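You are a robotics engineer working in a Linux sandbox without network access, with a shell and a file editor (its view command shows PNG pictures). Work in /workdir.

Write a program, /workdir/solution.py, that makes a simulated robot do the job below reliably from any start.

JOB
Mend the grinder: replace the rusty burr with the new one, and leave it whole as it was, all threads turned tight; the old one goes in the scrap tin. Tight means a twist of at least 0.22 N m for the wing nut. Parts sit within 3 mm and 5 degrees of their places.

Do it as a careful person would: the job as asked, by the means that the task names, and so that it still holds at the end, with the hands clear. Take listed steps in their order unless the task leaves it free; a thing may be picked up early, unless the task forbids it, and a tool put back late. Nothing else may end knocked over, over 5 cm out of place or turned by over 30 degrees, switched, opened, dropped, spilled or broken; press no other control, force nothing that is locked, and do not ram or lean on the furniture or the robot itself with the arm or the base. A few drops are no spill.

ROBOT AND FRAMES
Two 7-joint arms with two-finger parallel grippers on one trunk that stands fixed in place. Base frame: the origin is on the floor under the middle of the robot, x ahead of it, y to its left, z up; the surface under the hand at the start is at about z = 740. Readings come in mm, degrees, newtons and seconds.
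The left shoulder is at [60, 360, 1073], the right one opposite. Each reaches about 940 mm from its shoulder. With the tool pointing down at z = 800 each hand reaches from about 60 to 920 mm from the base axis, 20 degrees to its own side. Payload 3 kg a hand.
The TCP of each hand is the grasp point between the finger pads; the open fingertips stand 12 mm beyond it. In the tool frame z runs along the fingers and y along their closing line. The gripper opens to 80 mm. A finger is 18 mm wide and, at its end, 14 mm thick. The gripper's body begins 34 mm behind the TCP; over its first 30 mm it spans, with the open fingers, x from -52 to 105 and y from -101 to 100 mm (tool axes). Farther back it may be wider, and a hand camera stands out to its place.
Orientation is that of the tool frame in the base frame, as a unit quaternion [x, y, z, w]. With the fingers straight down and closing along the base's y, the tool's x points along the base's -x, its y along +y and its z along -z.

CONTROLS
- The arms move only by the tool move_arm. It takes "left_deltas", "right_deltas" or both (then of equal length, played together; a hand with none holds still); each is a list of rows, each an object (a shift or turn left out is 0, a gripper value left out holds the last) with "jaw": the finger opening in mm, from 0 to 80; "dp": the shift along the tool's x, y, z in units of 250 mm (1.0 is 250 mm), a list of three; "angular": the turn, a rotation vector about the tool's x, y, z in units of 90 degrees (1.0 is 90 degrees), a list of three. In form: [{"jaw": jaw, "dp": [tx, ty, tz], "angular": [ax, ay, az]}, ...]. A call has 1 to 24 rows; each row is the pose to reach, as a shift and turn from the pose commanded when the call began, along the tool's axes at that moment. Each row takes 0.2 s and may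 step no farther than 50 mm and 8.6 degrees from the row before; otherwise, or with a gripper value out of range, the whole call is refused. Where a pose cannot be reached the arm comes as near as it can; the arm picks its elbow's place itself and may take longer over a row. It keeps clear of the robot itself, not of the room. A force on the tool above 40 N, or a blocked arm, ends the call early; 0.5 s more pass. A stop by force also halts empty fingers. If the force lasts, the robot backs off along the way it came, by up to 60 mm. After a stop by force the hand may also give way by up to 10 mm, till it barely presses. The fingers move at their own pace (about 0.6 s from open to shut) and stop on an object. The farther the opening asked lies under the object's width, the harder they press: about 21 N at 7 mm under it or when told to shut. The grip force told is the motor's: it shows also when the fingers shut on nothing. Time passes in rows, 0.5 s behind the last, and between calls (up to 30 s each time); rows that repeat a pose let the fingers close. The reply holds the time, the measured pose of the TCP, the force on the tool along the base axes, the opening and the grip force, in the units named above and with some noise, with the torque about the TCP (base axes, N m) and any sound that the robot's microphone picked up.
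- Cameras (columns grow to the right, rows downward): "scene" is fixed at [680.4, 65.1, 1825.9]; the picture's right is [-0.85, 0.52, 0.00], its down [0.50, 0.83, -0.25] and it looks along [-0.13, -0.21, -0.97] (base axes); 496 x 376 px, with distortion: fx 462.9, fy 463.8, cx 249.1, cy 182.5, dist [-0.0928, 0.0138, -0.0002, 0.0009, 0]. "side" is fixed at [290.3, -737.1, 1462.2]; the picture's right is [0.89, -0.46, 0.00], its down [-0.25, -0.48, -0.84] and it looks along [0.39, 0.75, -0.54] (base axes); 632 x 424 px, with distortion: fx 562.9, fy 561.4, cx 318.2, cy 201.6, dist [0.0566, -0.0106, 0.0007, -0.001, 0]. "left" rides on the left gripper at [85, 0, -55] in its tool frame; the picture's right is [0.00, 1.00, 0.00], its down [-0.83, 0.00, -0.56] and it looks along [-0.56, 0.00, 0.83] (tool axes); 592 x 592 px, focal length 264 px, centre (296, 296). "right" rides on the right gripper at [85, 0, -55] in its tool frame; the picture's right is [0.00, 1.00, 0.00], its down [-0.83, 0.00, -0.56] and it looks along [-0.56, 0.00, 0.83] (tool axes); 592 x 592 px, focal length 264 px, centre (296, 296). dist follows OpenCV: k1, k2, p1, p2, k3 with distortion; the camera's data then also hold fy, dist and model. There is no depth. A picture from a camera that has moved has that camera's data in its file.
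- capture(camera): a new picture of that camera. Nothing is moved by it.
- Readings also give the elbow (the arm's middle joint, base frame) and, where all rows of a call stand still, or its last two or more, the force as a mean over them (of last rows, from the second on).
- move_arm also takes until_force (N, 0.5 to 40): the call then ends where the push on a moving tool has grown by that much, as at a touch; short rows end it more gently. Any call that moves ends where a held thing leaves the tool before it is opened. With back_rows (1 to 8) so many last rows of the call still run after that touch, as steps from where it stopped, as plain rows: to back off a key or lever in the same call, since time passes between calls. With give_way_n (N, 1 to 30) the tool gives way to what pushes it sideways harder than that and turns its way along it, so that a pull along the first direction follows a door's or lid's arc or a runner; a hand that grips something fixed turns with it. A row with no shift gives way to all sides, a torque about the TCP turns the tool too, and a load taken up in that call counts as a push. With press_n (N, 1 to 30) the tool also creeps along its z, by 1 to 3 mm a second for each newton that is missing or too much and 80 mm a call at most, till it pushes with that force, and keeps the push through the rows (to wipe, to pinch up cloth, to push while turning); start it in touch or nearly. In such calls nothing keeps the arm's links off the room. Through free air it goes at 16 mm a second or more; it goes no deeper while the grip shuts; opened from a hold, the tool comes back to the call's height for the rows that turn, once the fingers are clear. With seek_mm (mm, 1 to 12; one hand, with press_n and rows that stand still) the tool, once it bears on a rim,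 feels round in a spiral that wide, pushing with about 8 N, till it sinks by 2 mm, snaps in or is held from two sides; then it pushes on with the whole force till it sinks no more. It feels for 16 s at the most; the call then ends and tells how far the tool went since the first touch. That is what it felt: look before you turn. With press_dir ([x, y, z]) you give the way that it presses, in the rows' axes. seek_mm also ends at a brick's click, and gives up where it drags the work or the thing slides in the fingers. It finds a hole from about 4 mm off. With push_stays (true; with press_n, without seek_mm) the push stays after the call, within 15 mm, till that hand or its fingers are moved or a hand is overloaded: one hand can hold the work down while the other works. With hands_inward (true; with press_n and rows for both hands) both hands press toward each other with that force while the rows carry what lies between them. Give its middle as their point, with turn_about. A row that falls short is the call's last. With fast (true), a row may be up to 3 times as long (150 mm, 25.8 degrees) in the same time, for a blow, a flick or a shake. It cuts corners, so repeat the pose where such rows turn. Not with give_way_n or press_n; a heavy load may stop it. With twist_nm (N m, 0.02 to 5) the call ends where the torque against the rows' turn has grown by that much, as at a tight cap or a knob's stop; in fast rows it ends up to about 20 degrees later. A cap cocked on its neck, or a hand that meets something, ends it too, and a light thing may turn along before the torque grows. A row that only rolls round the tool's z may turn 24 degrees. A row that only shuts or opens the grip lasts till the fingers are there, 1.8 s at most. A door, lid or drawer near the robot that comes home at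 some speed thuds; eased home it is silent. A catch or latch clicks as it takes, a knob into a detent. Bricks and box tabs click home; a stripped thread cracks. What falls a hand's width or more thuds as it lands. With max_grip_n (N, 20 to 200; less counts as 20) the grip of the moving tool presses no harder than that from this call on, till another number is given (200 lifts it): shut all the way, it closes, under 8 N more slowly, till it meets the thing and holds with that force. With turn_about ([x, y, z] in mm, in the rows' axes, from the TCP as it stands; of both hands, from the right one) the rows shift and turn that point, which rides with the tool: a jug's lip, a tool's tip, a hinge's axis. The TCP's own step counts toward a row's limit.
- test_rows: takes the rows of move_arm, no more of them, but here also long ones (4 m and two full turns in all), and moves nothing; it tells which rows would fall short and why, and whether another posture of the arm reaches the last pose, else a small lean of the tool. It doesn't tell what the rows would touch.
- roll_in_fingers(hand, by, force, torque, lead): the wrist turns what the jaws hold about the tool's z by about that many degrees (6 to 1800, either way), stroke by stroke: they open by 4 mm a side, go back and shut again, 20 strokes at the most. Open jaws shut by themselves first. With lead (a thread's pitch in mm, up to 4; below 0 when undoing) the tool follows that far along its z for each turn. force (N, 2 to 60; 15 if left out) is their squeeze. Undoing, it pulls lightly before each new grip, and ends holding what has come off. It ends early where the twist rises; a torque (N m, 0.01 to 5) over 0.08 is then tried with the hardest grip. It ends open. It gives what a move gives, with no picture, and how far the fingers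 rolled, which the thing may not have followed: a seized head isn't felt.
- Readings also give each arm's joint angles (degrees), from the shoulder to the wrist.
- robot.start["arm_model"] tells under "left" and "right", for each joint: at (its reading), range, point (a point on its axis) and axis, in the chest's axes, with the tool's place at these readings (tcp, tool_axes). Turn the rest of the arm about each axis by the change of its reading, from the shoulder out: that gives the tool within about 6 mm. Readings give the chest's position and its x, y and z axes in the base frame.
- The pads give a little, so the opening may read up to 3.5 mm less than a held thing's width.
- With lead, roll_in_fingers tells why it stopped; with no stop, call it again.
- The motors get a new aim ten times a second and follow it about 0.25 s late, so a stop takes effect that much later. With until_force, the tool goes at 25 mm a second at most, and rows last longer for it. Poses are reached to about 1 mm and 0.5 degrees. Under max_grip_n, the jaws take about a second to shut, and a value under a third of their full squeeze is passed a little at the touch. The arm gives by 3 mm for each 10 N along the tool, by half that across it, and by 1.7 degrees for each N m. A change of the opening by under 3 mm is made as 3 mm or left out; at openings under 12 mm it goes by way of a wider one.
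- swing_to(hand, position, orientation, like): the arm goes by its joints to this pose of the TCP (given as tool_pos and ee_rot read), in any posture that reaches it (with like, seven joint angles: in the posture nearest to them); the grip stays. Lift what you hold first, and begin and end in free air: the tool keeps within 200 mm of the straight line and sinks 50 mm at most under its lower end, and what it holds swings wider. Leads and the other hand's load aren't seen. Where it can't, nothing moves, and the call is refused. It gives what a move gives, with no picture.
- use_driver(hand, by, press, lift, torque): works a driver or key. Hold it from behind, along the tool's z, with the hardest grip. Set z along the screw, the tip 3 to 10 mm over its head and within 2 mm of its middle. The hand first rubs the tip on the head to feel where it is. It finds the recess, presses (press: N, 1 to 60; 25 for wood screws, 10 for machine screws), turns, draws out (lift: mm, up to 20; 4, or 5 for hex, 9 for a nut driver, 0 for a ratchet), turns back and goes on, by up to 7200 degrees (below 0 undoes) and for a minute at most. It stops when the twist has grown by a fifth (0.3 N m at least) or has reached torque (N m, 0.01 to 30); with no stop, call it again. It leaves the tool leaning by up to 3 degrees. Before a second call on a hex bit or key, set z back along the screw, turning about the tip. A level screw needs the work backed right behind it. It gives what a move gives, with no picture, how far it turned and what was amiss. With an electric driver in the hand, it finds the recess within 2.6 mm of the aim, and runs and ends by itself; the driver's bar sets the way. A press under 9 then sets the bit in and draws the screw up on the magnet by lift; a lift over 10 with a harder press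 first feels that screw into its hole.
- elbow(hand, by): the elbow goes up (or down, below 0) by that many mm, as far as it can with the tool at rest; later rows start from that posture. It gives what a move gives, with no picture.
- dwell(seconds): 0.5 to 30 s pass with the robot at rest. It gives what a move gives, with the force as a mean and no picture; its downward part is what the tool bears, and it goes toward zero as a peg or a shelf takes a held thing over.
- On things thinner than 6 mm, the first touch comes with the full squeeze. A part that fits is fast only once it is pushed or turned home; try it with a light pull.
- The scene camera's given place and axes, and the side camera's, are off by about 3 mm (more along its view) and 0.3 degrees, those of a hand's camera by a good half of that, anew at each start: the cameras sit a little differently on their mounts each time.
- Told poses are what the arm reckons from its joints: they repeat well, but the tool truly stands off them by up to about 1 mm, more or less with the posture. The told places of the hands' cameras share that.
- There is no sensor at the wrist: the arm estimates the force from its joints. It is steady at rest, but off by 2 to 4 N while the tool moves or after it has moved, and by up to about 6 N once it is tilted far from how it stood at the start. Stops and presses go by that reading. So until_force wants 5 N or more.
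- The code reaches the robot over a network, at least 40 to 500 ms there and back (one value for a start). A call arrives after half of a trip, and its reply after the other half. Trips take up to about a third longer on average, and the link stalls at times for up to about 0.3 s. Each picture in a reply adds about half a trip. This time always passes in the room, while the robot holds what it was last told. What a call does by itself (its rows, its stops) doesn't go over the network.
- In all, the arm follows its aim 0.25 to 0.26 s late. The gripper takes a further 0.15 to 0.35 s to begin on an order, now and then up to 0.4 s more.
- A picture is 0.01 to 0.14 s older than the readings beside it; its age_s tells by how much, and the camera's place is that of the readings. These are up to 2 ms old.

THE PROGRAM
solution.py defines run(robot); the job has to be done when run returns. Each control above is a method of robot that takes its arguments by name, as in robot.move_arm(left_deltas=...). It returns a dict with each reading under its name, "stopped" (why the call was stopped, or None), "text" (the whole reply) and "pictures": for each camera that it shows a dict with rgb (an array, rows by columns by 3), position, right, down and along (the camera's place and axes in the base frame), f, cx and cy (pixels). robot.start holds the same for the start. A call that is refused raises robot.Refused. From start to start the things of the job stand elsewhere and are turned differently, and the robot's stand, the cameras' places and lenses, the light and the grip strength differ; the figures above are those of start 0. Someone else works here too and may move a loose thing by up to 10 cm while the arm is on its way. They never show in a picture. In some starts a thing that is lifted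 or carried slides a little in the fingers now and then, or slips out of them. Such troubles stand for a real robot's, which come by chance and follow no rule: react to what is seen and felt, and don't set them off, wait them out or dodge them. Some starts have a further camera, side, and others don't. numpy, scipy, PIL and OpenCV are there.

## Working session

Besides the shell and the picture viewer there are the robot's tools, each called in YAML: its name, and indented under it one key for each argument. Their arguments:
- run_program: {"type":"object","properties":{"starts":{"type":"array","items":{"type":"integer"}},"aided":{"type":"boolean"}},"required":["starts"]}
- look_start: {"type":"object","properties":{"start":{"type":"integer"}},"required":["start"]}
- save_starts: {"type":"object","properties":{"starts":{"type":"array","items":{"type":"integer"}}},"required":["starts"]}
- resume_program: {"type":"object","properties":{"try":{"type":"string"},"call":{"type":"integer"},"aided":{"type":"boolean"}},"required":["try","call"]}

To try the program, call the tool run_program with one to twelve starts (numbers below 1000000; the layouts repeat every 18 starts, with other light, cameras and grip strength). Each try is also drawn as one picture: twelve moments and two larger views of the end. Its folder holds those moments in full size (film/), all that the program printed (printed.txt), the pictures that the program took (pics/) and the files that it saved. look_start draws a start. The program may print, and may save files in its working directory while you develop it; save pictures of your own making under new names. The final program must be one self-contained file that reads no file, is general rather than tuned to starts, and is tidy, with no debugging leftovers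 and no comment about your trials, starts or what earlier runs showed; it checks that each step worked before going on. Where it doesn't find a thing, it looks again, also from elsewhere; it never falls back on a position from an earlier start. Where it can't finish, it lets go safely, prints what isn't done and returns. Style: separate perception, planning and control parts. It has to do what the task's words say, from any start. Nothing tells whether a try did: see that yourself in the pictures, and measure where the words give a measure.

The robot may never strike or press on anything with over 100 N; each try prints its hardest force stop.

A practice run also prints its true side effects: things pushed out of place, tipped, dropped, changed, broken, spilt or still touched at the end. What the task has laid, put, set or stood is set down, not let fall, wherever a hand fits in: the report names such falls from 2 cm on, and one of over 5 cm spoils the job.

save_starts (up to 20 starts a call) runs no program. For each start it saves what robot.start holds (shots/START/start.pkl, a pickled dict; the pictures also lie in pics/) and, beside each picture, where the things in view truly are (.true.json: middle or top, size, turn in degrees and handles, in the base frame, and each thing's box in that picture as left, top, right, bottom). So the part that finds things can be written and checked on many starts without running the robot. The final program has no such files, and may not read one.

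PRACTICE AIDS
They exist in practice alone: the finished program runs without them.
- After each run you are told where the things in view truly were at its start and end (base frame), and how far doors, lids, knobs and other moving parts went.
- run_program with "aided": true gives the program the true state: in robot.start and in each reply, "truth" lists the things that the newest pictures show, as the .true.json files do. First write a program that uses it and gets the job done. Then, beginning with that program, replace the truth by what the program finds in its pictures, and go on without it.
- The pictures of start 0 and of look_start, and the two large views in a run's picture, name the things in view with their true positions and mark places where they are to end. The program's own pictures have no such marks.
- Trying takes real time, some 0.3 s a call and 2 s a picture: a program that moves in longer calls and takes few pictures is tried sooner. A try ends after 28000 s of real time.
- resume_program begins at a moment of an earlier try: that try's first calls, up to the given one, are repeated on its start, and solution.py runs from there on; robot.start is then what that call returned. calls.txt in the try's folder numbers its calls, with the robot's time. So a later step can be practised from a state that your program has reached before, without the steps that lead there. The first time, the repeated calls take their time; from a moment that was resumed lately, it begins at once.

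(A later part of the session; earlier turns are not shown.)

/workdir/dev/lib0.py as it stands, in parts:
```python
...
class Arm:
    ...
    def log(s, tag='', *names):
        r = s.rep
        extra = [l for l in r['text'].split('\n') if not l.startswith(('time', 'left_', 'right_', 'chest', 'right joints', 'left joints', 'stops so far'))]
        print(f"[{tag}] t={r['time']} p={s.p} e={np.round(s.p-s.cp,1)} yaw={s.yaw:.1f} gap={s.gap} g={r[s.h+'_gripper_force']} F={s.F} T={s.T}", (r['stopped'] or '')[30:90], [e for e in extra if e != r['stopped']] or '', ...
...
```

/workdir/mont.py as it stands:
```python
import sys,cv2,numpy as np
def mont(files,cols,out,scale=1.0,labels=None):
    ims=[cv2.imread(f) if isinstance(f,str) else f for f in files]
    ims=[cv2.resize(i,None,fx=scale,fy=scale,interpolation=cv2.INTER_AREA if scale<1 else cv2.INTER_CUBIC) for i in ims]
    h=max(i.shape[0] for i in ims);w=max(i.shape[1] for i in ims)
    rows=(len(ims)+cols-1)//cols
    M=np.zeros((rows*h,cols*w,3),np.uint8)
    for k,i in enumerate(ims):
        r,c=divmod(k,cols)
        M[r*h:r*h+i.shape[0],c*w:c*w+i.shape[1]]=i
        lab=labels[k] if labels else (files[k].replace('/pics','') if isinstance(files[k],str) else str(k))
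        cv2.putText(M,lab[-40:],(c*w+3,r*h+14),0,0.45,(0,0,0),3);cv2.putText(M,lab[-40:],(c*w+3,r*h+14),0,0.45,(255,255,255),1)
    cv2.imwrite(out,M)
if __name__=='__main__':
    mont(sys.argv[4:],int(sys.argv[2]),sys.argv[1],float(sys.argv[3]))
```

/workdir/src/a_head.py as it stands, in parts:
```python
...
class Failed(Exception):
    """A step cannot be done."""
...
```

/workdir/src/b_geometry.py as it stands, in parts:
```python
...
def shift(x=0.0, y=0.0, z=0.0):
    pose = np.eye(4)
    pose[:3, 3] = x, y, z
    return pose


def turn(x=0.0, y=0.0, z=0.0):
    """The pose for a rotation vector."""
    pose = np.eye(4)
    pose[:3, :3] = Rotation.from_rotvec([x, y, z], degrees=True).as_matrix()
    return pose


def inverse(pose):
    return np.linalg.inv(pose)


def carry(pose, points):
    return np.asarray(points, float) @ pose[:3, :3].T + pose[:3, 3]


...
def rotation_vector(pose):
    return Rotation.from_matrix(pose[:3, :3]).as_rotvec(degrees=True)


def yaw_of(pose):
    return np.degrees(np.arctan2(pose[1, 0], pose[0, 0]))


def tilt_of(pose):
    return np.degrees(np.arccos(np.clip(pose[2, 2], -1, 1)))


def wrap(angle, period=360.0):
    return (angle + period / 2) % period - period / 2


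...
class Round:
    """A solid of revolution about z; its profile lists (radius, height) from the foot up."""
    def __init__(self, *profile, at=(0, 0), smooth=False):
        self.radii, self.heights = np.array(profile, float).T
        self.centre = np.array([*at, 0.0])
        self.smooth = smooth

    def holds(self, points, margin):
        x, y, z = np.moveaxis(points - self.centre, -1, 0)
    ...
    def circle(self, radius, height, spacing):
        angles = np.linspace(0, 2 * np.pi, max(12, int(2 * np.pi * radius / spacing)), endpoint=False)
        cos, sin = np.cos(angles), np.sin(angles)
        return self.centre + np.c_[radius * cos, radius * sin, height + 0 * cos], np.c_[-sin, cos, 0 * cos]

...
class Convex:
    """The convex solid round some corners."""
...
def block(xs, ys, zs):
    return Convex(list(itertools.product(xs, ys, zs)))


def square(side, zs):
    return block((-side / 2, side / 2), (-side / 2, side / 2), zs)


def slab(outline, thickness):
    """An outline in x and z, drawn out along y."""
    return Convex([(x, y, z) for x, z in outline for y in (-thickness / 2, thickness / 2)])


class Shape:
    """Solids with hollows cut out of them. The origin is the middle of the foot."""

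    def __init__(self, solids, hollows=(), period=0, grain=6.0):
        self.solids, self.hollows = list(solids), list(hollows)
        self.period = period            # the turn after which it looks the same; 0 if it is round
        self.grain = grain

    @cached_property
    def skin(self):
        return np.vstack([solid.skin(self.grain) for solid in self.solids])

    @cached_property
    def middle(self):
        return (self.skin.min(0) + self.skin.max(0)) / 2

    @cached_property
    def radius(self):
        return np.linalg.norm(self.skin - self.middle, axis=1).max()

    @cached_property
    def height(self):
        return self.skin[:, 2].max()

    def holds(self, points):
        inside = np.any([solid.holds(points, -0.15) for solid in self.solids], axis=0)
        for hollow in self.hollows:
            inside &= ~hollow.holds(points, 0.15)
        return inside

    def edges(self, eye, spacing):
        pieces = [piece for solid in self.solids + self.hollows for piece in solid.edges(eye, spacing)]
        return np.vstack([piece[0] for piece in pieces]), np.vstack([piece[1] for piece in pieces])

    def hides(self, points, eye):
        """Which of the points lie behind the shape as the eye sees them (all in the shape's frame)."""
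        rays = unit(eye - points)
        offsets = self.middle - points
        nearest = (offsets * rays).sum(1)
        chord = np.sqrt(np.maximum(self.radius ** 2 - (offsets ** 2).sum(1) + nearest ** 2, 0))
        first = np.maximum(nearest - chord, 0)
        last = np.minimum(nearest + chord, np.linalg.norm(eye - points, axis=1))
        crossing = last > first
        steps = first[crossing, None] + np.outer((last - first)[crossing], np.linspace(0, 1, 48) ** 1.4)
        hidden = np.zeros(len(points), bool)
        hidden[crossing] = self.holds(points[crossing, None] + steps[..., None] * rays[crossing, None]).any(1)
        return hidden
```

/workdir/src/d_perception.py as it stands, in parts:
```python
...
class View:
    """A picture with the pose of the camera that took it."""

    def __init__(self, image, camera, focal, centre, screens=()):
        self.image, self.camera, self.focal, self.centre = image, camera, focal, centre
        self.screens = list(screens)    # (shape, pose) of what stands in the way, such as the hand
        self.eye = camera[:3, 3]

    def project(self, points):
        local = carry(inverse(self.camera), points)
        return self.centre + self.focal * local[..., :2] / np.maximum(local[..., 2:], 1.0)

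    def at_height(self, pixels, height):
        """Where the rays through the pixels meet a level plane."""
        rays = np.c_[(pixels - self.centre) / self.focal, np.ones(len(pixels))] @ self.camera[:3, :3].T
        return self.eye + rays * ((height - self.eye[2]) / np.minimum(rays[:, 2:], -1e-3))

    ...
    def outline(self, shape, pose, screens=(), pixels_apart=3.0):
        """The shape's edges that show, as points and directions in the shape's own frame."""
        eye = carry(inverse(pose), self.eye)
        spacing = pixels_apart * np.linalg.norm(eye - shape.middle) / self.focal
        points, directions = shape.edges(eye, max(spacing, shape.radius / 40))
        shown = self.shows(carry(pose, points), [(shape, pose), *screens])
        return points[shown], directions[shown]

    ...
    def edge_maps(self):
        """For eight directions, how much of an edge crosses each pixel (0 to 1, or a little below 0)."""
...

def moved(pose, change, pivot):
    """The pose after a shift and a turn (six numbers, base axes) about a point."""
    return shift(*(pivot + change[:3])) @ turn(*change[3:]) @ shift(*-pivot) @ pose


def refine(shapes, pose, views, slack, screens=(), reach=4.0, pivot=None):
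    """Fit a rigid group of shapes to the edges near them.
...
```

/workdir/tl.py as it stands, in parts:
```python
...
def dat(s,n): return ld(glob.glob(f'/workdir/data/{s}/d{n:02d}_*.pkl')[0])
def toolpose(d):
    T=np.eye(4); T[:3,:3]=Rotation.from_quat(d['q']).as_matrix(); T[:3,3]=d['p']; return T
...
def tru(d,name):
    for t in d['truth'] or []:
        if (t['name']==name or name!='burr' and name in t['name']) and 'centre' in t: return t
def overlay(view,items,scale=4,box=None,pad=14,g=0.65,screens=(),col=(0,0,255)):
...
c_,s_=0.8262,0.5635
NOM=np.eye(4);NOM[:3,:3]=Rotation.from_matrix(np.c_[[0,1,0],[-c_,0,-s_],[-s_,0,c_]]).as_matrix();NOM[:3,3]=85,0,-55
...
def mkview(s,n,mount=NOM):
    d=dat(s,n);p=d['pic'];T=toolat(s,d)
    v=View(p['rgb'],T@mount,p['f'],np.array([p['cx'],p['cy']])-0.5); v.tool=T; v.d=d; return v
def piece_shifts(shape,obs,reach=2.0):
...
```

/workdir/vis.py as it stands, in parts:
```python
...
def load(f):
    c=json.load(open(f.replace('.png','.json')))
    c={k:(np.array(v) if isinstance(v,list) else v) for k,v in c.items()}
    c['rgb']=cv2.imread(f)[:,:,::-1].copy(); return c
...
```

View /workdir/v/a.png

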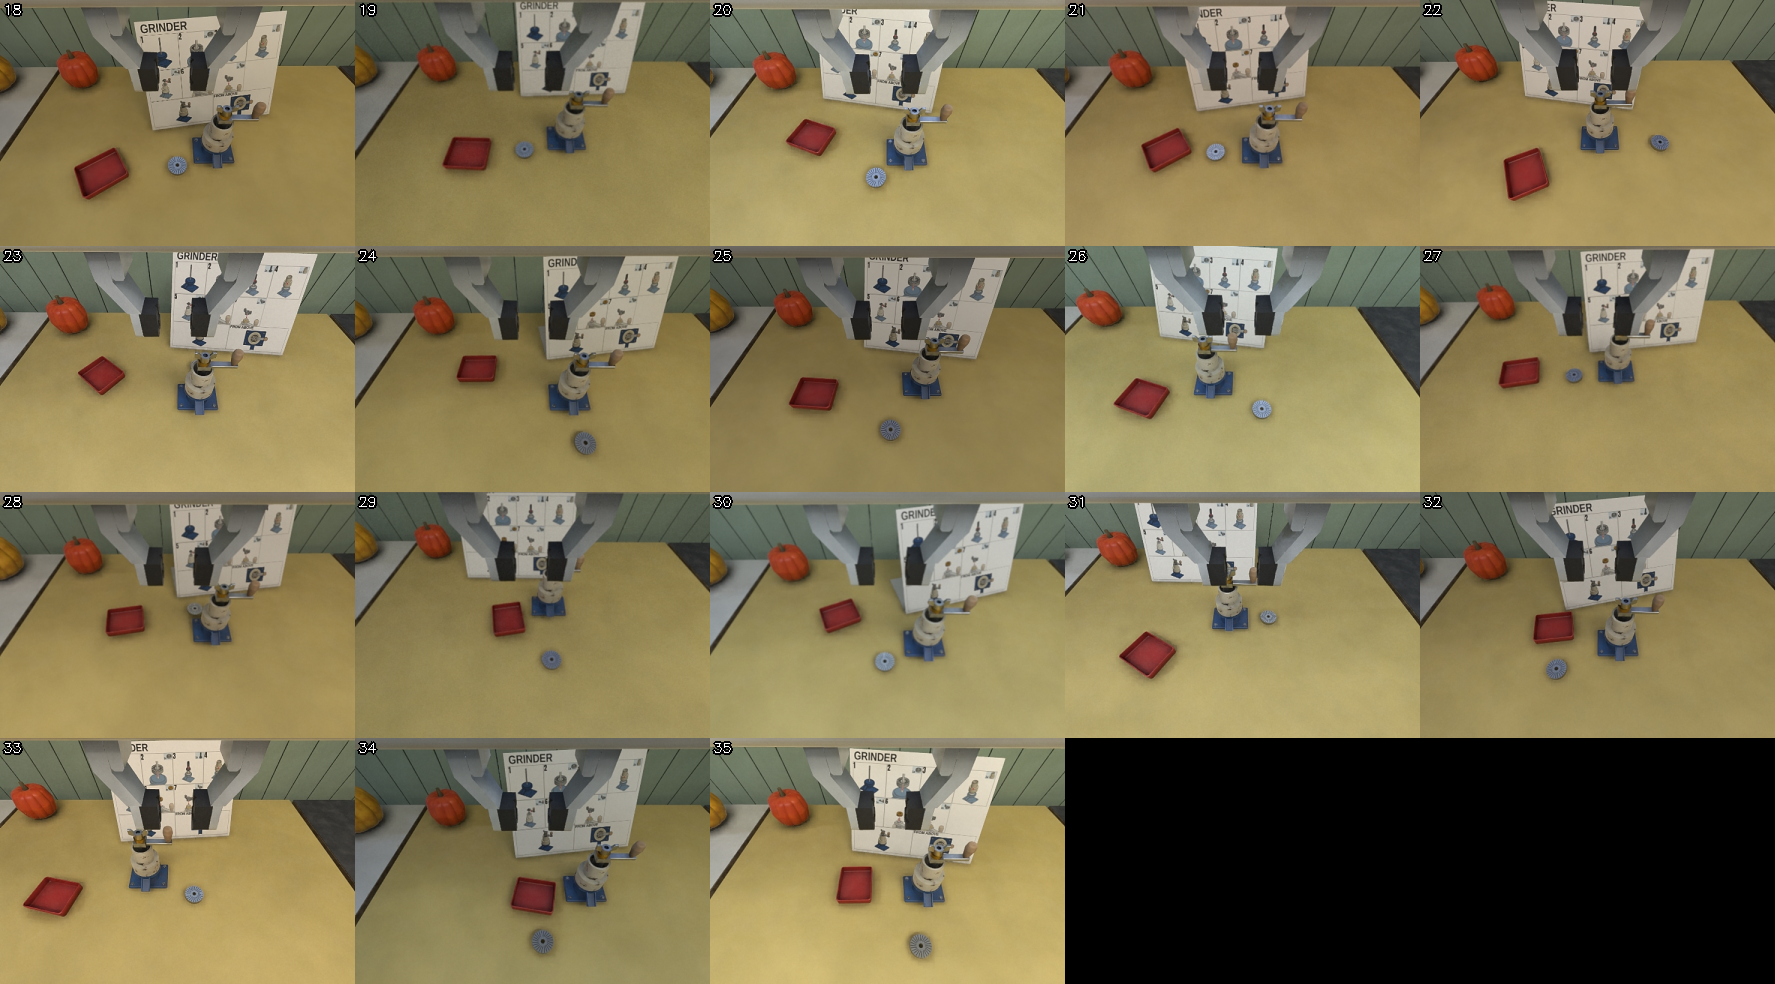

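```bash
cd /workdir; cat > src/c_shapes.py <<'E'
WING = [(8, 1), (22.8, 10), (22.8, 21.8), (15.6, 21.8), (8, 13)]
NUT = Shape([Round((10.5, 0), (10.5, 14)), slab(WING, 5.8), slab([(-x, z) for x, z in WING], 5.8)],
            [Round((5.1, 0), (5.1, 14))], period=180, grain=3)
BUSH = Shape([Round((14, 0), (14, 8))], [Round((5.8, 0), (5.8, 8))], grain=3)
KNOB = Round((7, 7), (8.5, 16), (11, 28), (12, 35), (11.7, 39), (10.5, 43), (8, 46.5), (4, 48.5), (1, 49),
             at=(68, 0), smooth=True)
CRANK = Shape([square(29, (0, 13)), block((14.5, 78), (-7.6, 7.6), (0, 7)), KNOB],
              [square(17.6, (0, 13))], period=360, grain=4)
BELL = Shape([Round((39, 0), (39, 36.2), (27, 36.2), (27, 82))],
             [Round((34.5, 0), (34.5, 32), (22.2, 32), (22.2, 82))])
RUNNER = Shape([Round((26, 0), (26, 11), (12.3, 11), (12.3, 75.2)), square(17, (75.2, 88))],
               [square(10.8, (0, 88))], period=90, grain=4)
BURR = Shape([Round((27, 0), (27, 13))], [Round((5.4, 0), (5.4, 13))], grain=4)
SPOUT = Convex([(x, y, z + rise) for x in (-11.5, 11.5) for y, z in ((-38, 47), (-86, 29)) for rise in (0, 9)])
BASE = Shape([block((-58.7, 58.7), (-44, 44), (0, 9.5)), Round((35, 10), (26, 30), (27, 38), (41, 48), smooth=True),
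              Round((40.8, 48), (40.8, 60), (33.3, 60), (33.3, 63.6)), SPOUT], period=360)
SPINDLE = Shape([Round((4.85, 64), (4.85, 181), (3.9, 182))], grain=3)
TIN = Shape([block((-60, 60), (-50, 50), (0, 25))], [block((-56, 56), (-46, 46), (4, 25))], period=180, grain=4)
LEAFLET = Shape([Convex([(x, y, z) for x in (-210, 210) for y, z in ((-96, 0), (39, 265), (45, 0))])],
                period=360, grain=14)

# The hand, in the tool frame; a finger's origin is on the face of its pad.
PAD = Shape([block((-9, 8.7), (0, 9.1), (-5.5, 9.6))])
FINGER = Shape([block((-9, 9), (0.5, 14), (-5.5, 11)),
                Convex([(x, y, z) for x in (-10, 10)
                        for y, z in ((8, -5.5), (15, -5.5), (31, -22), (38, -36), (15, -36), (15, -17))])])
PALM = Shape([slab([(-19, -34), (19, -34), (32, -60), (32, -107), (-32, -107), (-32, -60)], 204)])
WRIST = Shape([block((-52, -20), (-30, 30), (-80, -42)), slab([(76, -60), (96, -47), (109, -66), (89, -80)], 44),
               slab([(30, -80), (80, -58), (89, -80), (30, -107)], 20), square(96, (-150, -107)),
               square(130, (-290, -150))])
CAMERA_MOUNT = shift(85, 0, -55) @ turn(y=-34.3) @ turn(z=90)


def pads(gap):
    return [(PAD, turn(z=side) @ shift(y=gap / 2)) for side in (0, 180)]


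def hand_pieces(tool, gap):
    """The shapes of the hand with their poses."""
    return [(FINGER, tool @ local) for _, local in pads(gap)] + [(PALM, tool), (WRIST, tool)]


E
python3 - <<'E'
import re
s=open('/workdir/src/d_perception.py').read()
s=s.replace('''

def moved(pose''','''
    @cached_property
    def colours(self):
        """Masks of the colours that tell the things apart, judged against the table, which fills most of the view."""
        red, green, blue = np.moveaxis(np.log(cv2.GaussianBlur(self.image, (0, 0), 1.0) + 6.0), 2, 0)
        redder, bluer, lighter = (tone - np.median(tone[:len(tone) * 3 // 5]) for tone in (red - green, blue - green, green))
        rough = np.abs(self.edge_maps[:2]).max(0) > 0.5
        table = (np.abs(redder) < 0.09) & (np.abs(bluer) < 0.16) & ~rough
        return {'table': table, 'other': ~table,
                'blue': (redder < -0.3) & (bluer > 0.65) & (lighter < -0.3),
                'red': (redder > 0.6) & (bluer > 0.25),
                'paper': (np.abs(redder) < 0.14) & (bluer > 0.22) & (lighter > -0.15)}

    def covered(self, pieces):
        """The mask of the pixels on which the given shapes lie."""
        mask = np.zeros(self.image.shape[:2], np.uint8)
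        for shape, pose in pieces:
            for solid in shape.solids:
                points = carry(pose, solid.corners)
                points = points[carry(inverse(self.camera), points)[:, 2] > 5]
                if len(points):
                    cv2.fillConvexPoly(mask, cv2.convexHull(self.project(points).round().astype(np.int32)), 1)
        return cv2.dilate(mask, np.ones((7, 7), np.uint8)) > 0

    def blobs(self, colour, known, height, size):
        """Places at the given height of patches of a colour, about size across, that the known shapes don't explain."""
        mask = (self.colours[colour] & ~self.covered(known + self.screens)).astype(np.uint8)
        mask = cv2.morphologyEx(mask, cv2.MORPH_CLOSE, np.ones((7, 7), np.uint8))
        _, _, stats, centres = cv2.connectedComponentsWithStats(mask)
        places = self.at_height(centres[1:], height)
        across = np.sqrt(stats[1:, cv2.CC_STAT_AREA]) * carry(inverse(self.camera), places)[:, 2] / self.focal
        return list(places[(across > size / 3) & (across < size * 2.5)])


def moved(pose''')
s+='''def search(shapes, pose, views, radius, yaws, screens=()):
    """The shift within a radius on the level, and the turn among the yaws, at which a group of shapes suits best.

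    Returns the score (0 to 1) and the pose.
    """
    pivot = carry(pose @ shapes[0][1], shapes[0][0].middle)
    step = 1.5 * min(np.linalg.norm(view.eye - pivot) / view.focal for view in views)
    line = np.arange(-np.ceil(radius / step), np.ceil(radius / step) + 1) * step
    offsets = np.array([(x, y, 0) for x in line for y in line if np.hypot(x, y) <= radius + step])
    best = (0.0, pose)
    for yaw in yaws:
        turned = moved(pose, np.array([0, 0, 0, 0, 0, yaw]), pivot)
        group = [(shape, turned @ local) for shape, local in shapes]
        total, count = np.zeros(len(offsets)), 20
        for view, (index, (shape, place)) in itertools.product(views, enumerate(group)):
            points, directions = view.outline(shape, place, [*group[:index], *group[index + 1:], *screens], 5.0)
            points = carry(place, points)
            normals = view.normals(points, directions @ place[:3, :3].T)[1]
            bins = np.round(np.arctan2(normals[:, 1], normals[:, 0]) * 8 / np.pi).astype(int) % 8
            pixels = np.clip(view.project(points + offsets[:, None]).round().astype(int), 0,
                             np.array(view.image.shape[1::-1]) - 1)
            total += view.edge_maps[bins, pixels[..., 1], pixels[..., 0]].sum(1)
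            count += len(points)
        if total.max() / count > best[0]:
            best = (total.max() / count, shift(*offsets[total.argmax()]) @ turned)
    return best


def alone(shape):
    return [(shape, np.eye(4))]


def calibrate(shots):
    """The pose of a hand's camera on the tool, from (picture, finger gap) pairs that show the finger pads."""
    mount = CAMERA_MOUNT
    for reach in (8.0, 3.0):
        views = [(View(picture['rgb'], mount, picture['f'], picture_centre(picture)), gap) for picture, gap in shots]
        errors = [refine(pads(gap), np.eye(4), [view], [3, 3, 3, 0.05, 0.05, 0.2], reach=reach) for view, gap in views]
        if min(support for _, support in errors) < 0.25:
            raise Failed('the hand camera does not show the fingers')
        error = np.mean([[*pose[:3, 3], *rotation_vector(pose)] for pose, _ in errors], axis=0)
        mount = inverse(shift(*error[:3]) @ turn(*error[3:])) @ mount
    return mount


def picture_centre(picture):
    return np.array([picture['cx'], picture['cy']]) - 0.5


'''
open('/workdir/src/d_perception.py','w').write(s)
s=open('/workdir/src/b_geometry.py').read()
s=s.replace('''        self.smooth = smooth
''','''        self.smooth = smooth
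        self.corners = np.vstack([self.circle(radius, height, 8)[0] for radius, height in profile])
''')
open('/workdir/src/b_geometry.py','w').write(s)
E
cat >> tl.py <<'E'
def rview(d,mount):
    p=d['pic'];T=toolpose(d); v=View(p['rgb'],T@mount,p['f'],picture_centre(p),hand_pieces(T,d['gap'])[:3]); v.tool=T; v.d=d; return v
def err(mount): return np.r_[mount[:3,3],rotation_vector(mount@inverse(CAMERA_MOUNT))]
E
cat > t2.py <<'E'
from tl import *
import time
print(NOM-CAMERA_MOUNT)
M=pickle.load(open('mounts.pkl','rb'))
for s in (0,1,2):
    print(s,err(M[s]),[err(calibrate([(dat(s,n)['pic'],dat(s,n)['gap']) for n in ns]))[:3] for ns in [(1,),(4,),(5,),(6,),(12,),(15,)]], carry(inverse(M[s]),[0,0,0])-carry(inverse(calibrate([(dat(s,n)['pic'],dat(s,n)['gap']) for n in (4,)])),[0,0,0]))
ims=[]
for s in range(18,36):
    ds=[dat(s,n) for n in (1,2,3)]
    print(s,[err(calibrate([(d['pic'],d['gap'])]))[[0,1,2,5]] for d in ds])
    if s in (18,20,26,34):
        m=calibrate([(d['pic'],d['gap']) for d in ds]); v=rview(ds[0],m); c=v.colours
        im=v.image[:,:,::-1]//2
        for k,col in (('table',(0,90,0)),('blue',(255,0,0)),('red',(0,0,255)),('paper',(255,255,255))): im[c[k]]=col
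        cv=v.covered(v.screens); im[cv]=im[cv]//2+np.array([60,0,60],np.uint8)
        ims.append(im[::-1,::-1][:450].copy())
mont(ims,2,'v/a.png')
E
python3 t2.py
```

```text
[[-0. -0.  0.  0.]
 [ 0. -0. -0.  0.]
 [-0.  0.  0.  0.]
 [ 0.  0.  0.  0.]]Traceback (most recent call last):
  File "/workdir/t2.py", line 6, in <module>
    print(s,err(M[s]),[err(calibrate([(dat(s,n)['pic'],dat(s,n)['gap']) for n in ns]))[:3] for ns in [(1,),(4,),(5,),(6,),(12,),(15,)]], carry(inverse(M[s]),[0,0,0])-carry(inverse(calibrate([(dat(s,n)['pic'],dat(s,n)['gap']) for n in (4,)])),[0,0,0]))
                           ~~~~~~~~~^^^^^^^^^^^^^^^^^^^^^^^^^^^^^^^^^^^^^^^^^^^^^^^^^
  File "/workdir/src/d_perception.py", line 186, in calibrate
    errors = [refine(pads(gap), np.eye(4), [view], [3, 3, 3, 0.05, 0.05, 0.2], reach=reach) for view, gap in views]
                     ~~~~^^^^^
TypeError: pads() missing 1 required positional argument: 'gap'
```

View /workdir/v/a.png

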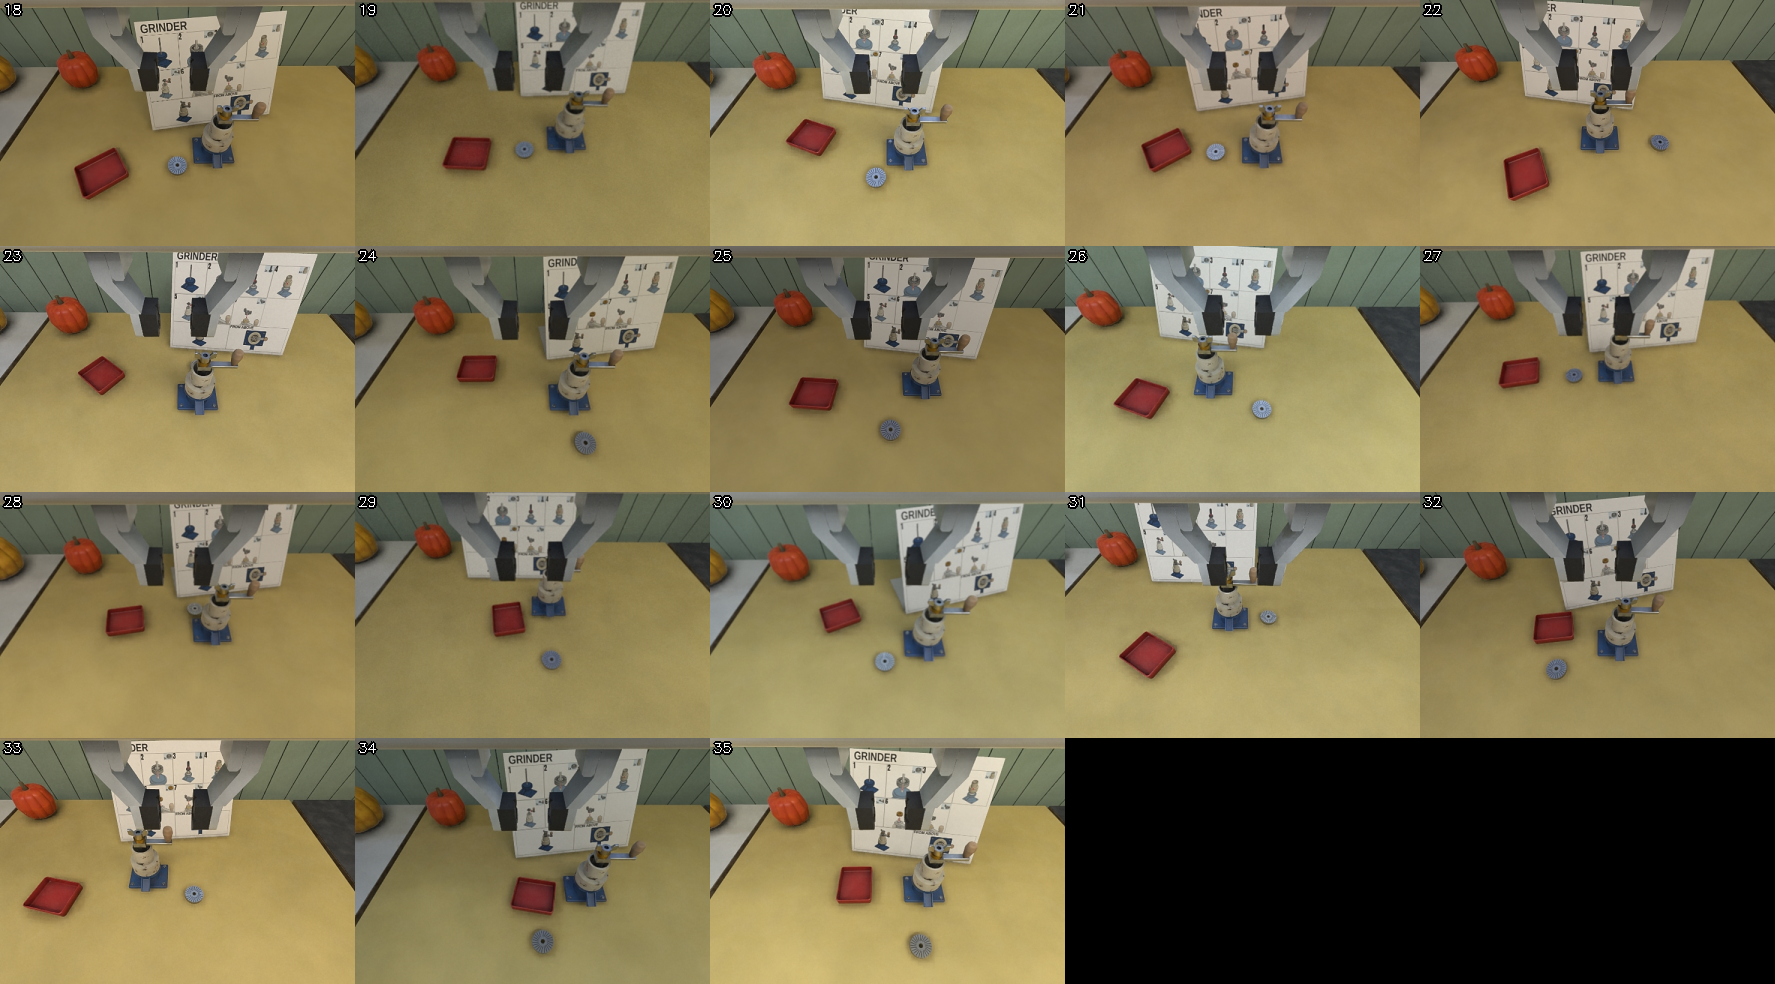

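```bash
cd /workdir; sed -i '/^def pads(T,gap)/d' tl.py; rm v/a.png; python3 t2.py
```

```text
[[-0. -0.  0.  0.]
 [ 0. -0. -0.  0.]
 [-0.  0.  0.  0.]
 [ 0.  0.  0.  0.]]
0 [ 85.42  -1.06 -54.24   0.02  -0.05   0.07] [array([ 85.88,  -1.  , -55.09]), array([ 85.88,  -1.03, -55.13]), array([ 88.55,  -1.05, -56.69]), array([ 86.17,  -1.14, -55.3 ]), array([ 86.4 ,  -0.9 , -55.34]), array([ 87.15,  -0.98, -55.82])] [ 0.01  0.05 -0.96]
1 [ 84.49  -0.44 -55.53  -0.08  -0.09  -0.03] [array([ 84.53,  -0.13, -55.15]), array([ 84.44,  -0.34, -55.14]), array([ 87.49,  -0.21, -56.93]), array([ 84.97,  -0.37, -55.48]), array([ 84.77,  -0.24, -55.26]), array([ 85.4 ,  -0.03, -55.55])] [-0.   -0.32  0.41]
2 [ 83.44  -0.5  -53.97  -0.09  -0.01   0.1 ] [array([ 83.92,  -0.13, -54.33]), array([ 83.86,  -0.17, -54.3 ]), array([ 85.49,  -0.25, -55.35]), array([ 84.27,  -0.18, -54.58]), array([ 84.31,  -0.08, -54.59]), array([ 84.73,  -0.14, -54.86])] [ 0.17 -0.16 -0.5 ]
18 [array([ 86.64,  -1.73, -56.03,   0.29]), array([ 87.85,  -1.76, -56.63,   0.24]), array([ 86.3 ,  -2.24, -56.06,  -0.03])]
19 [array([ 84.82,  -1.78, -54.47,   0.12]), array([ 84.46,  -1.84, -53.97,   0.04]), array([ 84.76,  -2.07, -54.57,  -0.03])]
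20 [array([ 84.24,  -0.74, -56.02,   0.14]), array([ 85.97,  -0.86, -57.15,   0.01]), array([ 84.17,  -0.83, -56.02,   0.11])]
21 [array([ 87.16,   0.04, -56.02,   0.13]), array([ 87.81,   0.16, -56.3 ,   0.16]), array([ 87.13,  -0.17, -56.09,  -0.01])]
22 [array([ 83.09,  -1.87, -52.43,   0.04]), array([ 85.04,  -1.75, -53.65,   0.05]), array([ 83.02,  -1.97, -52.44,  -0.01])]
23 [array([ 87.37,  -1.75, -56.17,  -0.09]), array([ 88.01,  -1.68, -56.48,   0.05]), array([ 87.26,  -1.98, -56.14,  -0.19])]
24 [array([ 84.62,   0.83, -56.42,   0.1 ]), array([ 87.84,   0.72, -58.39,   0.02]), array([ 84.66,   0.98, -56.45,   0.16])]
25 [array([ 85.6 ,  -0.71, -57.16,   0.06]), array([ 88.08,  -0.89, -58.79,   0.02]), array([ 85.56,  -0.86, -57.14,  -0.04])]
26 [array([ 85.24,  -2.07, -53.53,   0.09]), array([ 87.12,  -1.98, -54.61,   0.07]), array([ 85.23,  -2.24, -53.49,  -0.03])]
27 [array([ 86.88,   0.94, -55.29,   0.25]), array([ 88.23,   0.48, -55.93,   0.17]), array([ 86.75,   0.42, -55.46,  -0.08])]
28 [array([ 86.04,   0.89, -57.71,   0.13]), array([ 85.87,   0.56, -57.44,  -0.04]), array([ 85.85,   0.59, -57.69,  -0.03])]
29 [array([ 85.94,  -1.07, -54.07,  -0.16]), array([ 89.04,  -0.76, -55.87,   0.01]), array([ 86.03,  -1.22, -54.16,  -0.21])]
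30 [array([ 86.48,   1.88, -57.82,   0.17]), array([ 86.05,   1.64, -57.21,   0.11]), array([ 86.44,   1.71, -57.81,   0.09])]
31 [array([ 85.61,  -0.17, -57.02,   0.14]), array([ 87.36,   0.01, -58.13,   0.12]), array([ 85.54,  -0.25, -56.99,   0.1 ])]
32 [array([ 84.71,   1.56, -53.04,   0.14]), array([ 86.96,   1.57, -54.4 ,   0.12]), array([ 84.75,   1.46, -53.09,   0.05])]
33 [array([ 84.11,  -0.62, -54.12,   0.11]), array([ 85.74,  -0.65, -55.19,   0.1 ]), array([ 83.89,  -0.73, -54.01,   0.05])]
34 [array([ 86.52,   0.27, -57.24,   0.17]), array([ 88.77,   0.2 , -58.63,   0.17]), array([ 86.42,   0.09, -57.3 ,   0.04])]
35 [array([ 87.14,   1.32, -57.01,  -0.12]), array([ 89.26,   1.59, -58.31,   0.03]), array([ 87.05,   1.27, -56.94,  -0.13])]
```

View /workdir/v/a.png

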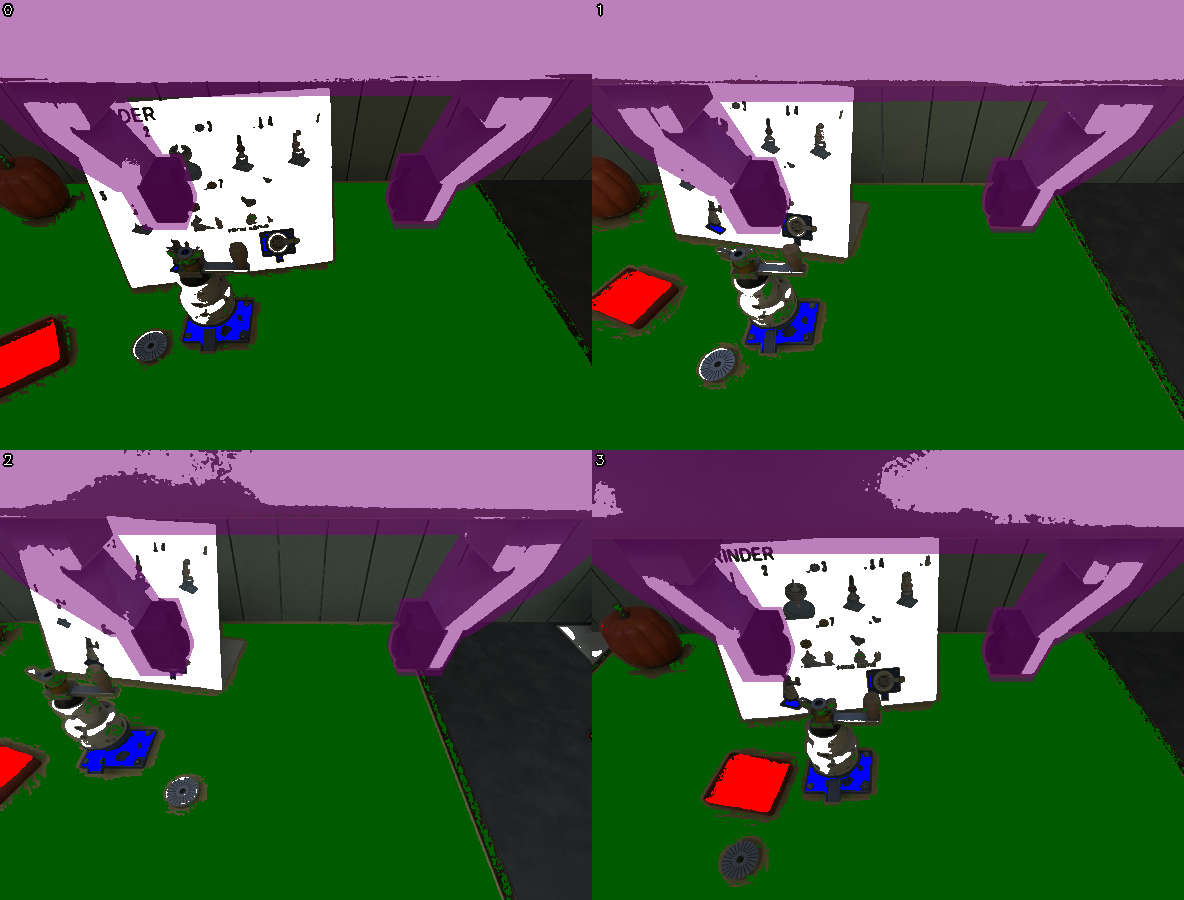

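```bash
cd /workdir; python3 - <<'E'
s=open('/workdir/src/c_shapes.py').read()
s=s.replace("PAD = Shape([block((-9, 8.7), (0, 9.1), (-5.5, 9.6))])","PAD = Shape([block((-9, 8.7), (-0.15, 8.95), (-5.5, 9.6))])")
s=s.replace("slab([(-19, -34), (19, -34), (32, -60), (32, -107), (-32, -107), (-32, -60)], 204)","slab([(-19, -34), (19, -34), (32, -60), (32, -107), (-32, -107), (-32, -60)], 204)")
open('/workdir/src/c_shapes.py','w').write(s)
s=open('/workdir/src/d_perception.py').read()
i=s.index('def calibrate'); 
s=s[:i]+'''def calibrate(picture, gap):
    """The pose of a hand's camera on the tool, from a picture of the wide open finger pads; None if they don't show."""
    view = View(picture, CAMERA_MOUNT)
    error = np.eye(4)
    for reach in (8.0, 3.0):
        error, support = refine(pads(gap), error, [view], [3, 3, 3, 0.05, 0.05, 0.15], reach=reach)
    return inverse(error) @ CAMERA_MOUNT if support > 0.3 else None


'''
s=s.replace('''    def __init__(self, image, camera, focal, centre, screens=()):
        self.image, self.camera, self.focal, self.centre = image, camera, focal, centre
''','''    def __init__(self, picture, camera, screens=()):
        self.picture, self.image, self.camera, self.focal = picture, picture['rgb'], camera, picture['f']
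        self.centre = np.array([picture['cx'], picture['cy']]) - 0.5
''')
s=s.replace('''    def covered(self, pieces):''','''    def only(self, colour):
        """The view with nothing in it but the filled patches of one colour."""
        outlines = cv2.findContours(self.colours[colour].astype(np.uint8), cv2.RETR_EXTERNAL, cv2.CHAIN_APPROX_NONE)[0]
        image = cv2.drawContours(np.zeros(self.image.shape, np.uint8), outlines, -1, (255, 255, 255), cv2.FILLED)
        return View({**self.picture, 'rgb': cv2.GaussianBlur(image, (0, 0), 1.5)}, self.camera, self.screens)

    def covered(self, pieces):''')
open('/workdir/src/d_perception.py','w').write(s)
s=open('/workdir/tl.py').read()
s=s.replace("View(p['rgb'],T@mount,p['f'],np.array([p['cx'],p['cy']])-0.5)","View(p,T@mount)").replace("View(p['rgb'],T@mount,p['f'],picture_centre(p),","View(p,T@mount,")
open('/workdir/tl.py','w').write(s)
E
cat > src/e_world.py <<'E'
SEEN = 0.38                             # the share of its edges that must show for a thing to count as seen
ON_TABLE = [4, 4, 0.7, 0.1, 0.1, 4]     # how far a thing that stands on the table may be from where it is thought to be


class Thing:
    """Something in the room, and where it is believed to be."""

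    def __init__(self, name, shape, seat=None, colour='other'):
        self.name, self.shape, self.colour = name, shape, colour
        self.seat = seat                # the height of its foot in the grinder
        self.pose = None
        self.fitted = False

    @property
    def middle(self):
        return carry(self.pose, self.shape.middle)


class World:
    """What is known of the table and the things on it."""

    CELL = 5.0
    CORNER = np.array([150.0, -800.0])
    CELLS = (200, 300)

    def __init__(self):
        self.table = 740.0
        self.bare = np.zeros(self.CELLS, bool)
        self.base, self.spindle = Thing('grinder', BASE, 0, 'blue'), Thing('spindle', SPINDLE, 0)
        self.old_burr, self.new_burr = Thing('rusty burr', BURR, 64), Thing('new burr', BURR, 64)
        self.runner, self.bell = Thing('runner', RUNNER, 77), Thing('bell', BELL, 60)
        self.crank, self.bush = Thing('crank', CRANK, 152), Thing('bush', BUSH, 165)
        self.nut = Thing('wing nut', NUT, 173)
        self.tin, self.leaflet = Thing('scrap tin', TIN, colour='red'), Thing('leaflet', LEAFLET, colour='paper')
        self.grinder = [self.base, self.spindle, self.old_burr, self.runner, self.bell, self.crank, self.bush, self.nut]
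        self.things = self.grinder + [self.new_burr, self.tin, self.leaflet]

    def pieces(self, *left_out):
        return [(thing.shape, thing.pose) for thing in self.things if thing.pose is not None and thing not in left_out]

    def seat_of(self, part):
        return self.spindle.pose @ shift(z=part.seat)

    def grid(self):
        """The middles of the cells of the table's map."""
        cells = np.moveaxis(np.indices(self.CELLS), 0, -1) * self.CELL + self.CORNER
        return np.dstack([cells, np.full(self.CELLS, self.table)])

    def map_table(self, view):
        """Mark the cells where the view shows the bare table."""
        pixels = view.project(self.grid()).astype(np.float32)
        bare = view.colours['table'] & ~view.covered(view.screens)
        self.bare |= cv2.remap(bare.astype(np.uint8), pixels, None, cv2.INTER_NEAREST) > 0

    def on_table(self, place):
        """Whether the place has bare table on most sides."""
        x, y = ((place[:2] - self.CORNER) / self.CELL).astype(int)
        return min(x, y) > 20 and self.bare[x - 20:x + 20, y - 20:y + 20].sum() > 0.4 * 40 * 40

    def spot(self, thing, views, shapes=None, rests=(np.eye(4),)):
        """Search the views for a thing that lies on the table in one of the given ways; the best pose or None."""
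        shape, known = thing.shape, self.pieces(thing)
        shapes = shapes or alone(shape)
        tried, candidates = [], []
        for view in views:
            for place in view.blobs(thing.colour, known, self.table + min(shape.height / 2, 25), shape.radius * 1.4):
                if self.on_table(place) and all(np.linalg.norm(place - other) > 15 for other in tried):
                    tried.append(place)
                    for rest in rests:
                        period = shape.period if tilt_of(rest) % 180 == 0 else 360
                        yaws = np.arange(0, max(period, 1), 6)
                        pose = shift(*(place - carry(rest, shape.middle))[:2], self.table) @ rest
                        candidates.append(search(shapes, pose, [view], 15 + shape.radius / 3, yaws, known))
        candidates.sort(key=lambda candidate: -candidate[0])
        fits = [refine(shapes, pose, views, ON_TABLE, known, reach=3.0) for _, pose in candidates[:3]]
        pose, support = max(fits, key=lambda fit: fit[1], default=(None, 0.0))
        return pose if support > SEEN else None

    def spot_grinder(self, views):
        """Find the whole grinder, and with it the height of the table."""
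        body = alone(BASE) + [(BELL, shift(z=self.bell.seat)), (BUSH, shift(z=self.bush.seat))]
        pose = self.spot(self.base, views, body)
        if pose is None:
            return
        self.base.pose = pose = refine(body, pose, views, [4, 4, 4, 0.01, 0.01, 2])[0]
        self.table = pose[2, 3]
        turns = [(yaw, search([(CRANK, shift(z=self.crank.seat))], pose @ turn(z=yaw), views, 0, [0])[0])
                 for yaw in range(0, 360, 4)]
        pose = pose @ turn(z=max(turns, key=lambda entry: entry[1])[0])
        for part in self.grinder[1:]:
            part.pose, part.fitted = pose @ shift(z=part.seat), True
        self.base.fitted = True

    def spot_leaflet(self, views):
        """Find the leaflet, which faces the robot, by the outline of its paper."""
        views = [view.only('paper') for view in views]
        known = self.pieces(self.leaflet)
        rough = []
        for view in views:
            rows, columns = np.nonzero((view.image[..., 0] > 0) & ~view.covered(known + view.screens))
            rough += list(view.at_height(np.c_[columns, rows][::20], self.table + 80))
        if rough:
            pose = shift(*np.median(rough, axis=0)[:2], self.table) @ turn(z=-90)
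            pose = search(alone(LEAFLET), pose, views, 150, np.arange(-30, 31, 3), known)[1]
            pose, support = refine(alone(LEAFLET), pose, views, [8, 8, 0.1, 0.01, 0.01, 2], known)
            self.leaflet.pose = pose if support > SEEN / 2 else None

    def survey(self, views):
        """Find in the views what is still missing; returns the things that remain so."""
        for view in views:
            self.map_table(view)
        if self.base.pose is None:
            self.spot_grinder(views)
        if self.leaflet.pose is None:
            self.spot_leaflet(views)
        for thing in (self.tin, self.new_burr):
            if thing.pose is None:
                thing.pose = self.spot(thing, views)
        return [thing for thing in (self.base, self.leaflet, self.tin, self.new_burr) if thing.pose is None]


E
cat > t2.py <<'E'
from tl import *
import time
_r=refine
def refine(*a,**k):
    p,s=_r(*a,**k); LOG.append(round(float(s),2)); return p,s
ims=[];W={}
for s in map(int,sys.argv[1:]):
    LOG=[]
    ds=[dat(s,n) for n in (1,2,3)]; t=time.time()
    m=calibrate(ds[0]['pic'],ds[0]['gap']); vs=[rview(d,m) for d in ds]
    w=World(); miss=w.survey(vs)
    def T(n): return [x for x in [tru(d,n) for d in ds] if x][0]
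    print(s,[x.name for x in miss],'%.1fs'%(time.time()-t),end=' ')
    if not miss: print('G',w.nut.middle-T('nut')['centre'],'%.1f %.1f'%(yaw_of(w.base.pose),yaw_of(w.crank.pose)),'B',w.new_burr.middle-T('burr')['centre'],'T',w.tin.middle-T('tin')['centre'],'%.1f'%wrap(yaw_of(w.tin.pose)-T('tin')['yaw'],180),'L',w.leaflet.pose[:2,3],'%.0f'%yaw_of(w.leaflet.pose),end='')
    print(LOG,flush=True)
    ims.append(overlay(vs[2],w.pieces(),1.3,box=(200,200,592,520)))
    pickle.dump(dict(poses={t.name:t.pose for t in w.things},bare=w.bare,table=w.table),open(f'data/{s}/world.pkl','wb'))
mont(ims,3,'v/a.png')
E
python3 t2.py $(seq 18 26) > t.out & python3 t2.py $(seq 27 35); wait; cat t.out
```

```text
27 ['scrap tin'] 7.0s []
18 [] 9.1s G [ 2.11 -0.38  2.05] -90.2 -90.2 B [ 1.68 -1.12  2.41] T [ 1.89 -2.35  2.  ] -0.3 L [ 881.12 -189.14] -80[]
19 ['scrap tin'] 6.6s []
20 [] 8.5s G [ 0.57  0.87 -0.2 ] -90.2 -90.2 B [0.53 1.29 0.48] T [1.86 2.17 0.08] -1.1 L [966.97 -55.6 ] -101[]
21 ['scrap tin'] 8.9s []
22 [] 7.0s G [0.94 2.21 0.57] -90.0 -90.0 B [2.25 2.16 0.67] T [0.9  1.47 1.4 ] -0.0 L [982.1 -20.4] -99[]
23 [] 7.3s Traceback (most recent call last):
  File "/workdir/t2.py", line 10, in <module>
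    m=calibrate(ds[0]['pic'],ds[0]['gap']); vs=[rview(d,m) for d in ds]
                                                ~~~~~^^^^^
  File "/workdir/tl.py", line 65, in rview
    p=d['pic'];T=toolpose(d); v=View(p,T@mount,hand_pieces(T,d['gap'])[:3]); v.tool=T; v.d=d; return v
                                       ~^~~~~~
ValueError: matmul: Input operand 1 does not have enough dimensions (has 0, gufunc core with signature (n?,k),(k,m?)->(n?,m?) requires 1)
Traceback (most recent call last):
  File "/workdir/t2.py", line 14, in <module>
    if not miss: print('G',w.nut.middle-T('nut')['centre'],'%.1f %.1f'%(yaw_of(w.base.pose),yaw_of(w.crank.pose)),'B',w.new_burr.middle-T('burr')['centre'],'T',w.tin.middle-T('tin')['centre'],'%.1f'%wrap(yaw_of(w.tin.pose)-T('tin')['yaw'],180),'L',w.leaflet.pose[:2,3],'%.0f'%yaw_of(w.leaflet.pose),end='')
                                                                                                                                                                             ~^^^^^^^
  File "/workdir/t2.py", line 12, in T
    def T(n): return [x for x in [tru(d,n) for d in ds] if x][0]
                     ~~~~~~~~~~~~~~~~~~~~~~~~~~~~~~~~~~~~~~~~^^^
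IndexError: list index out of range
```

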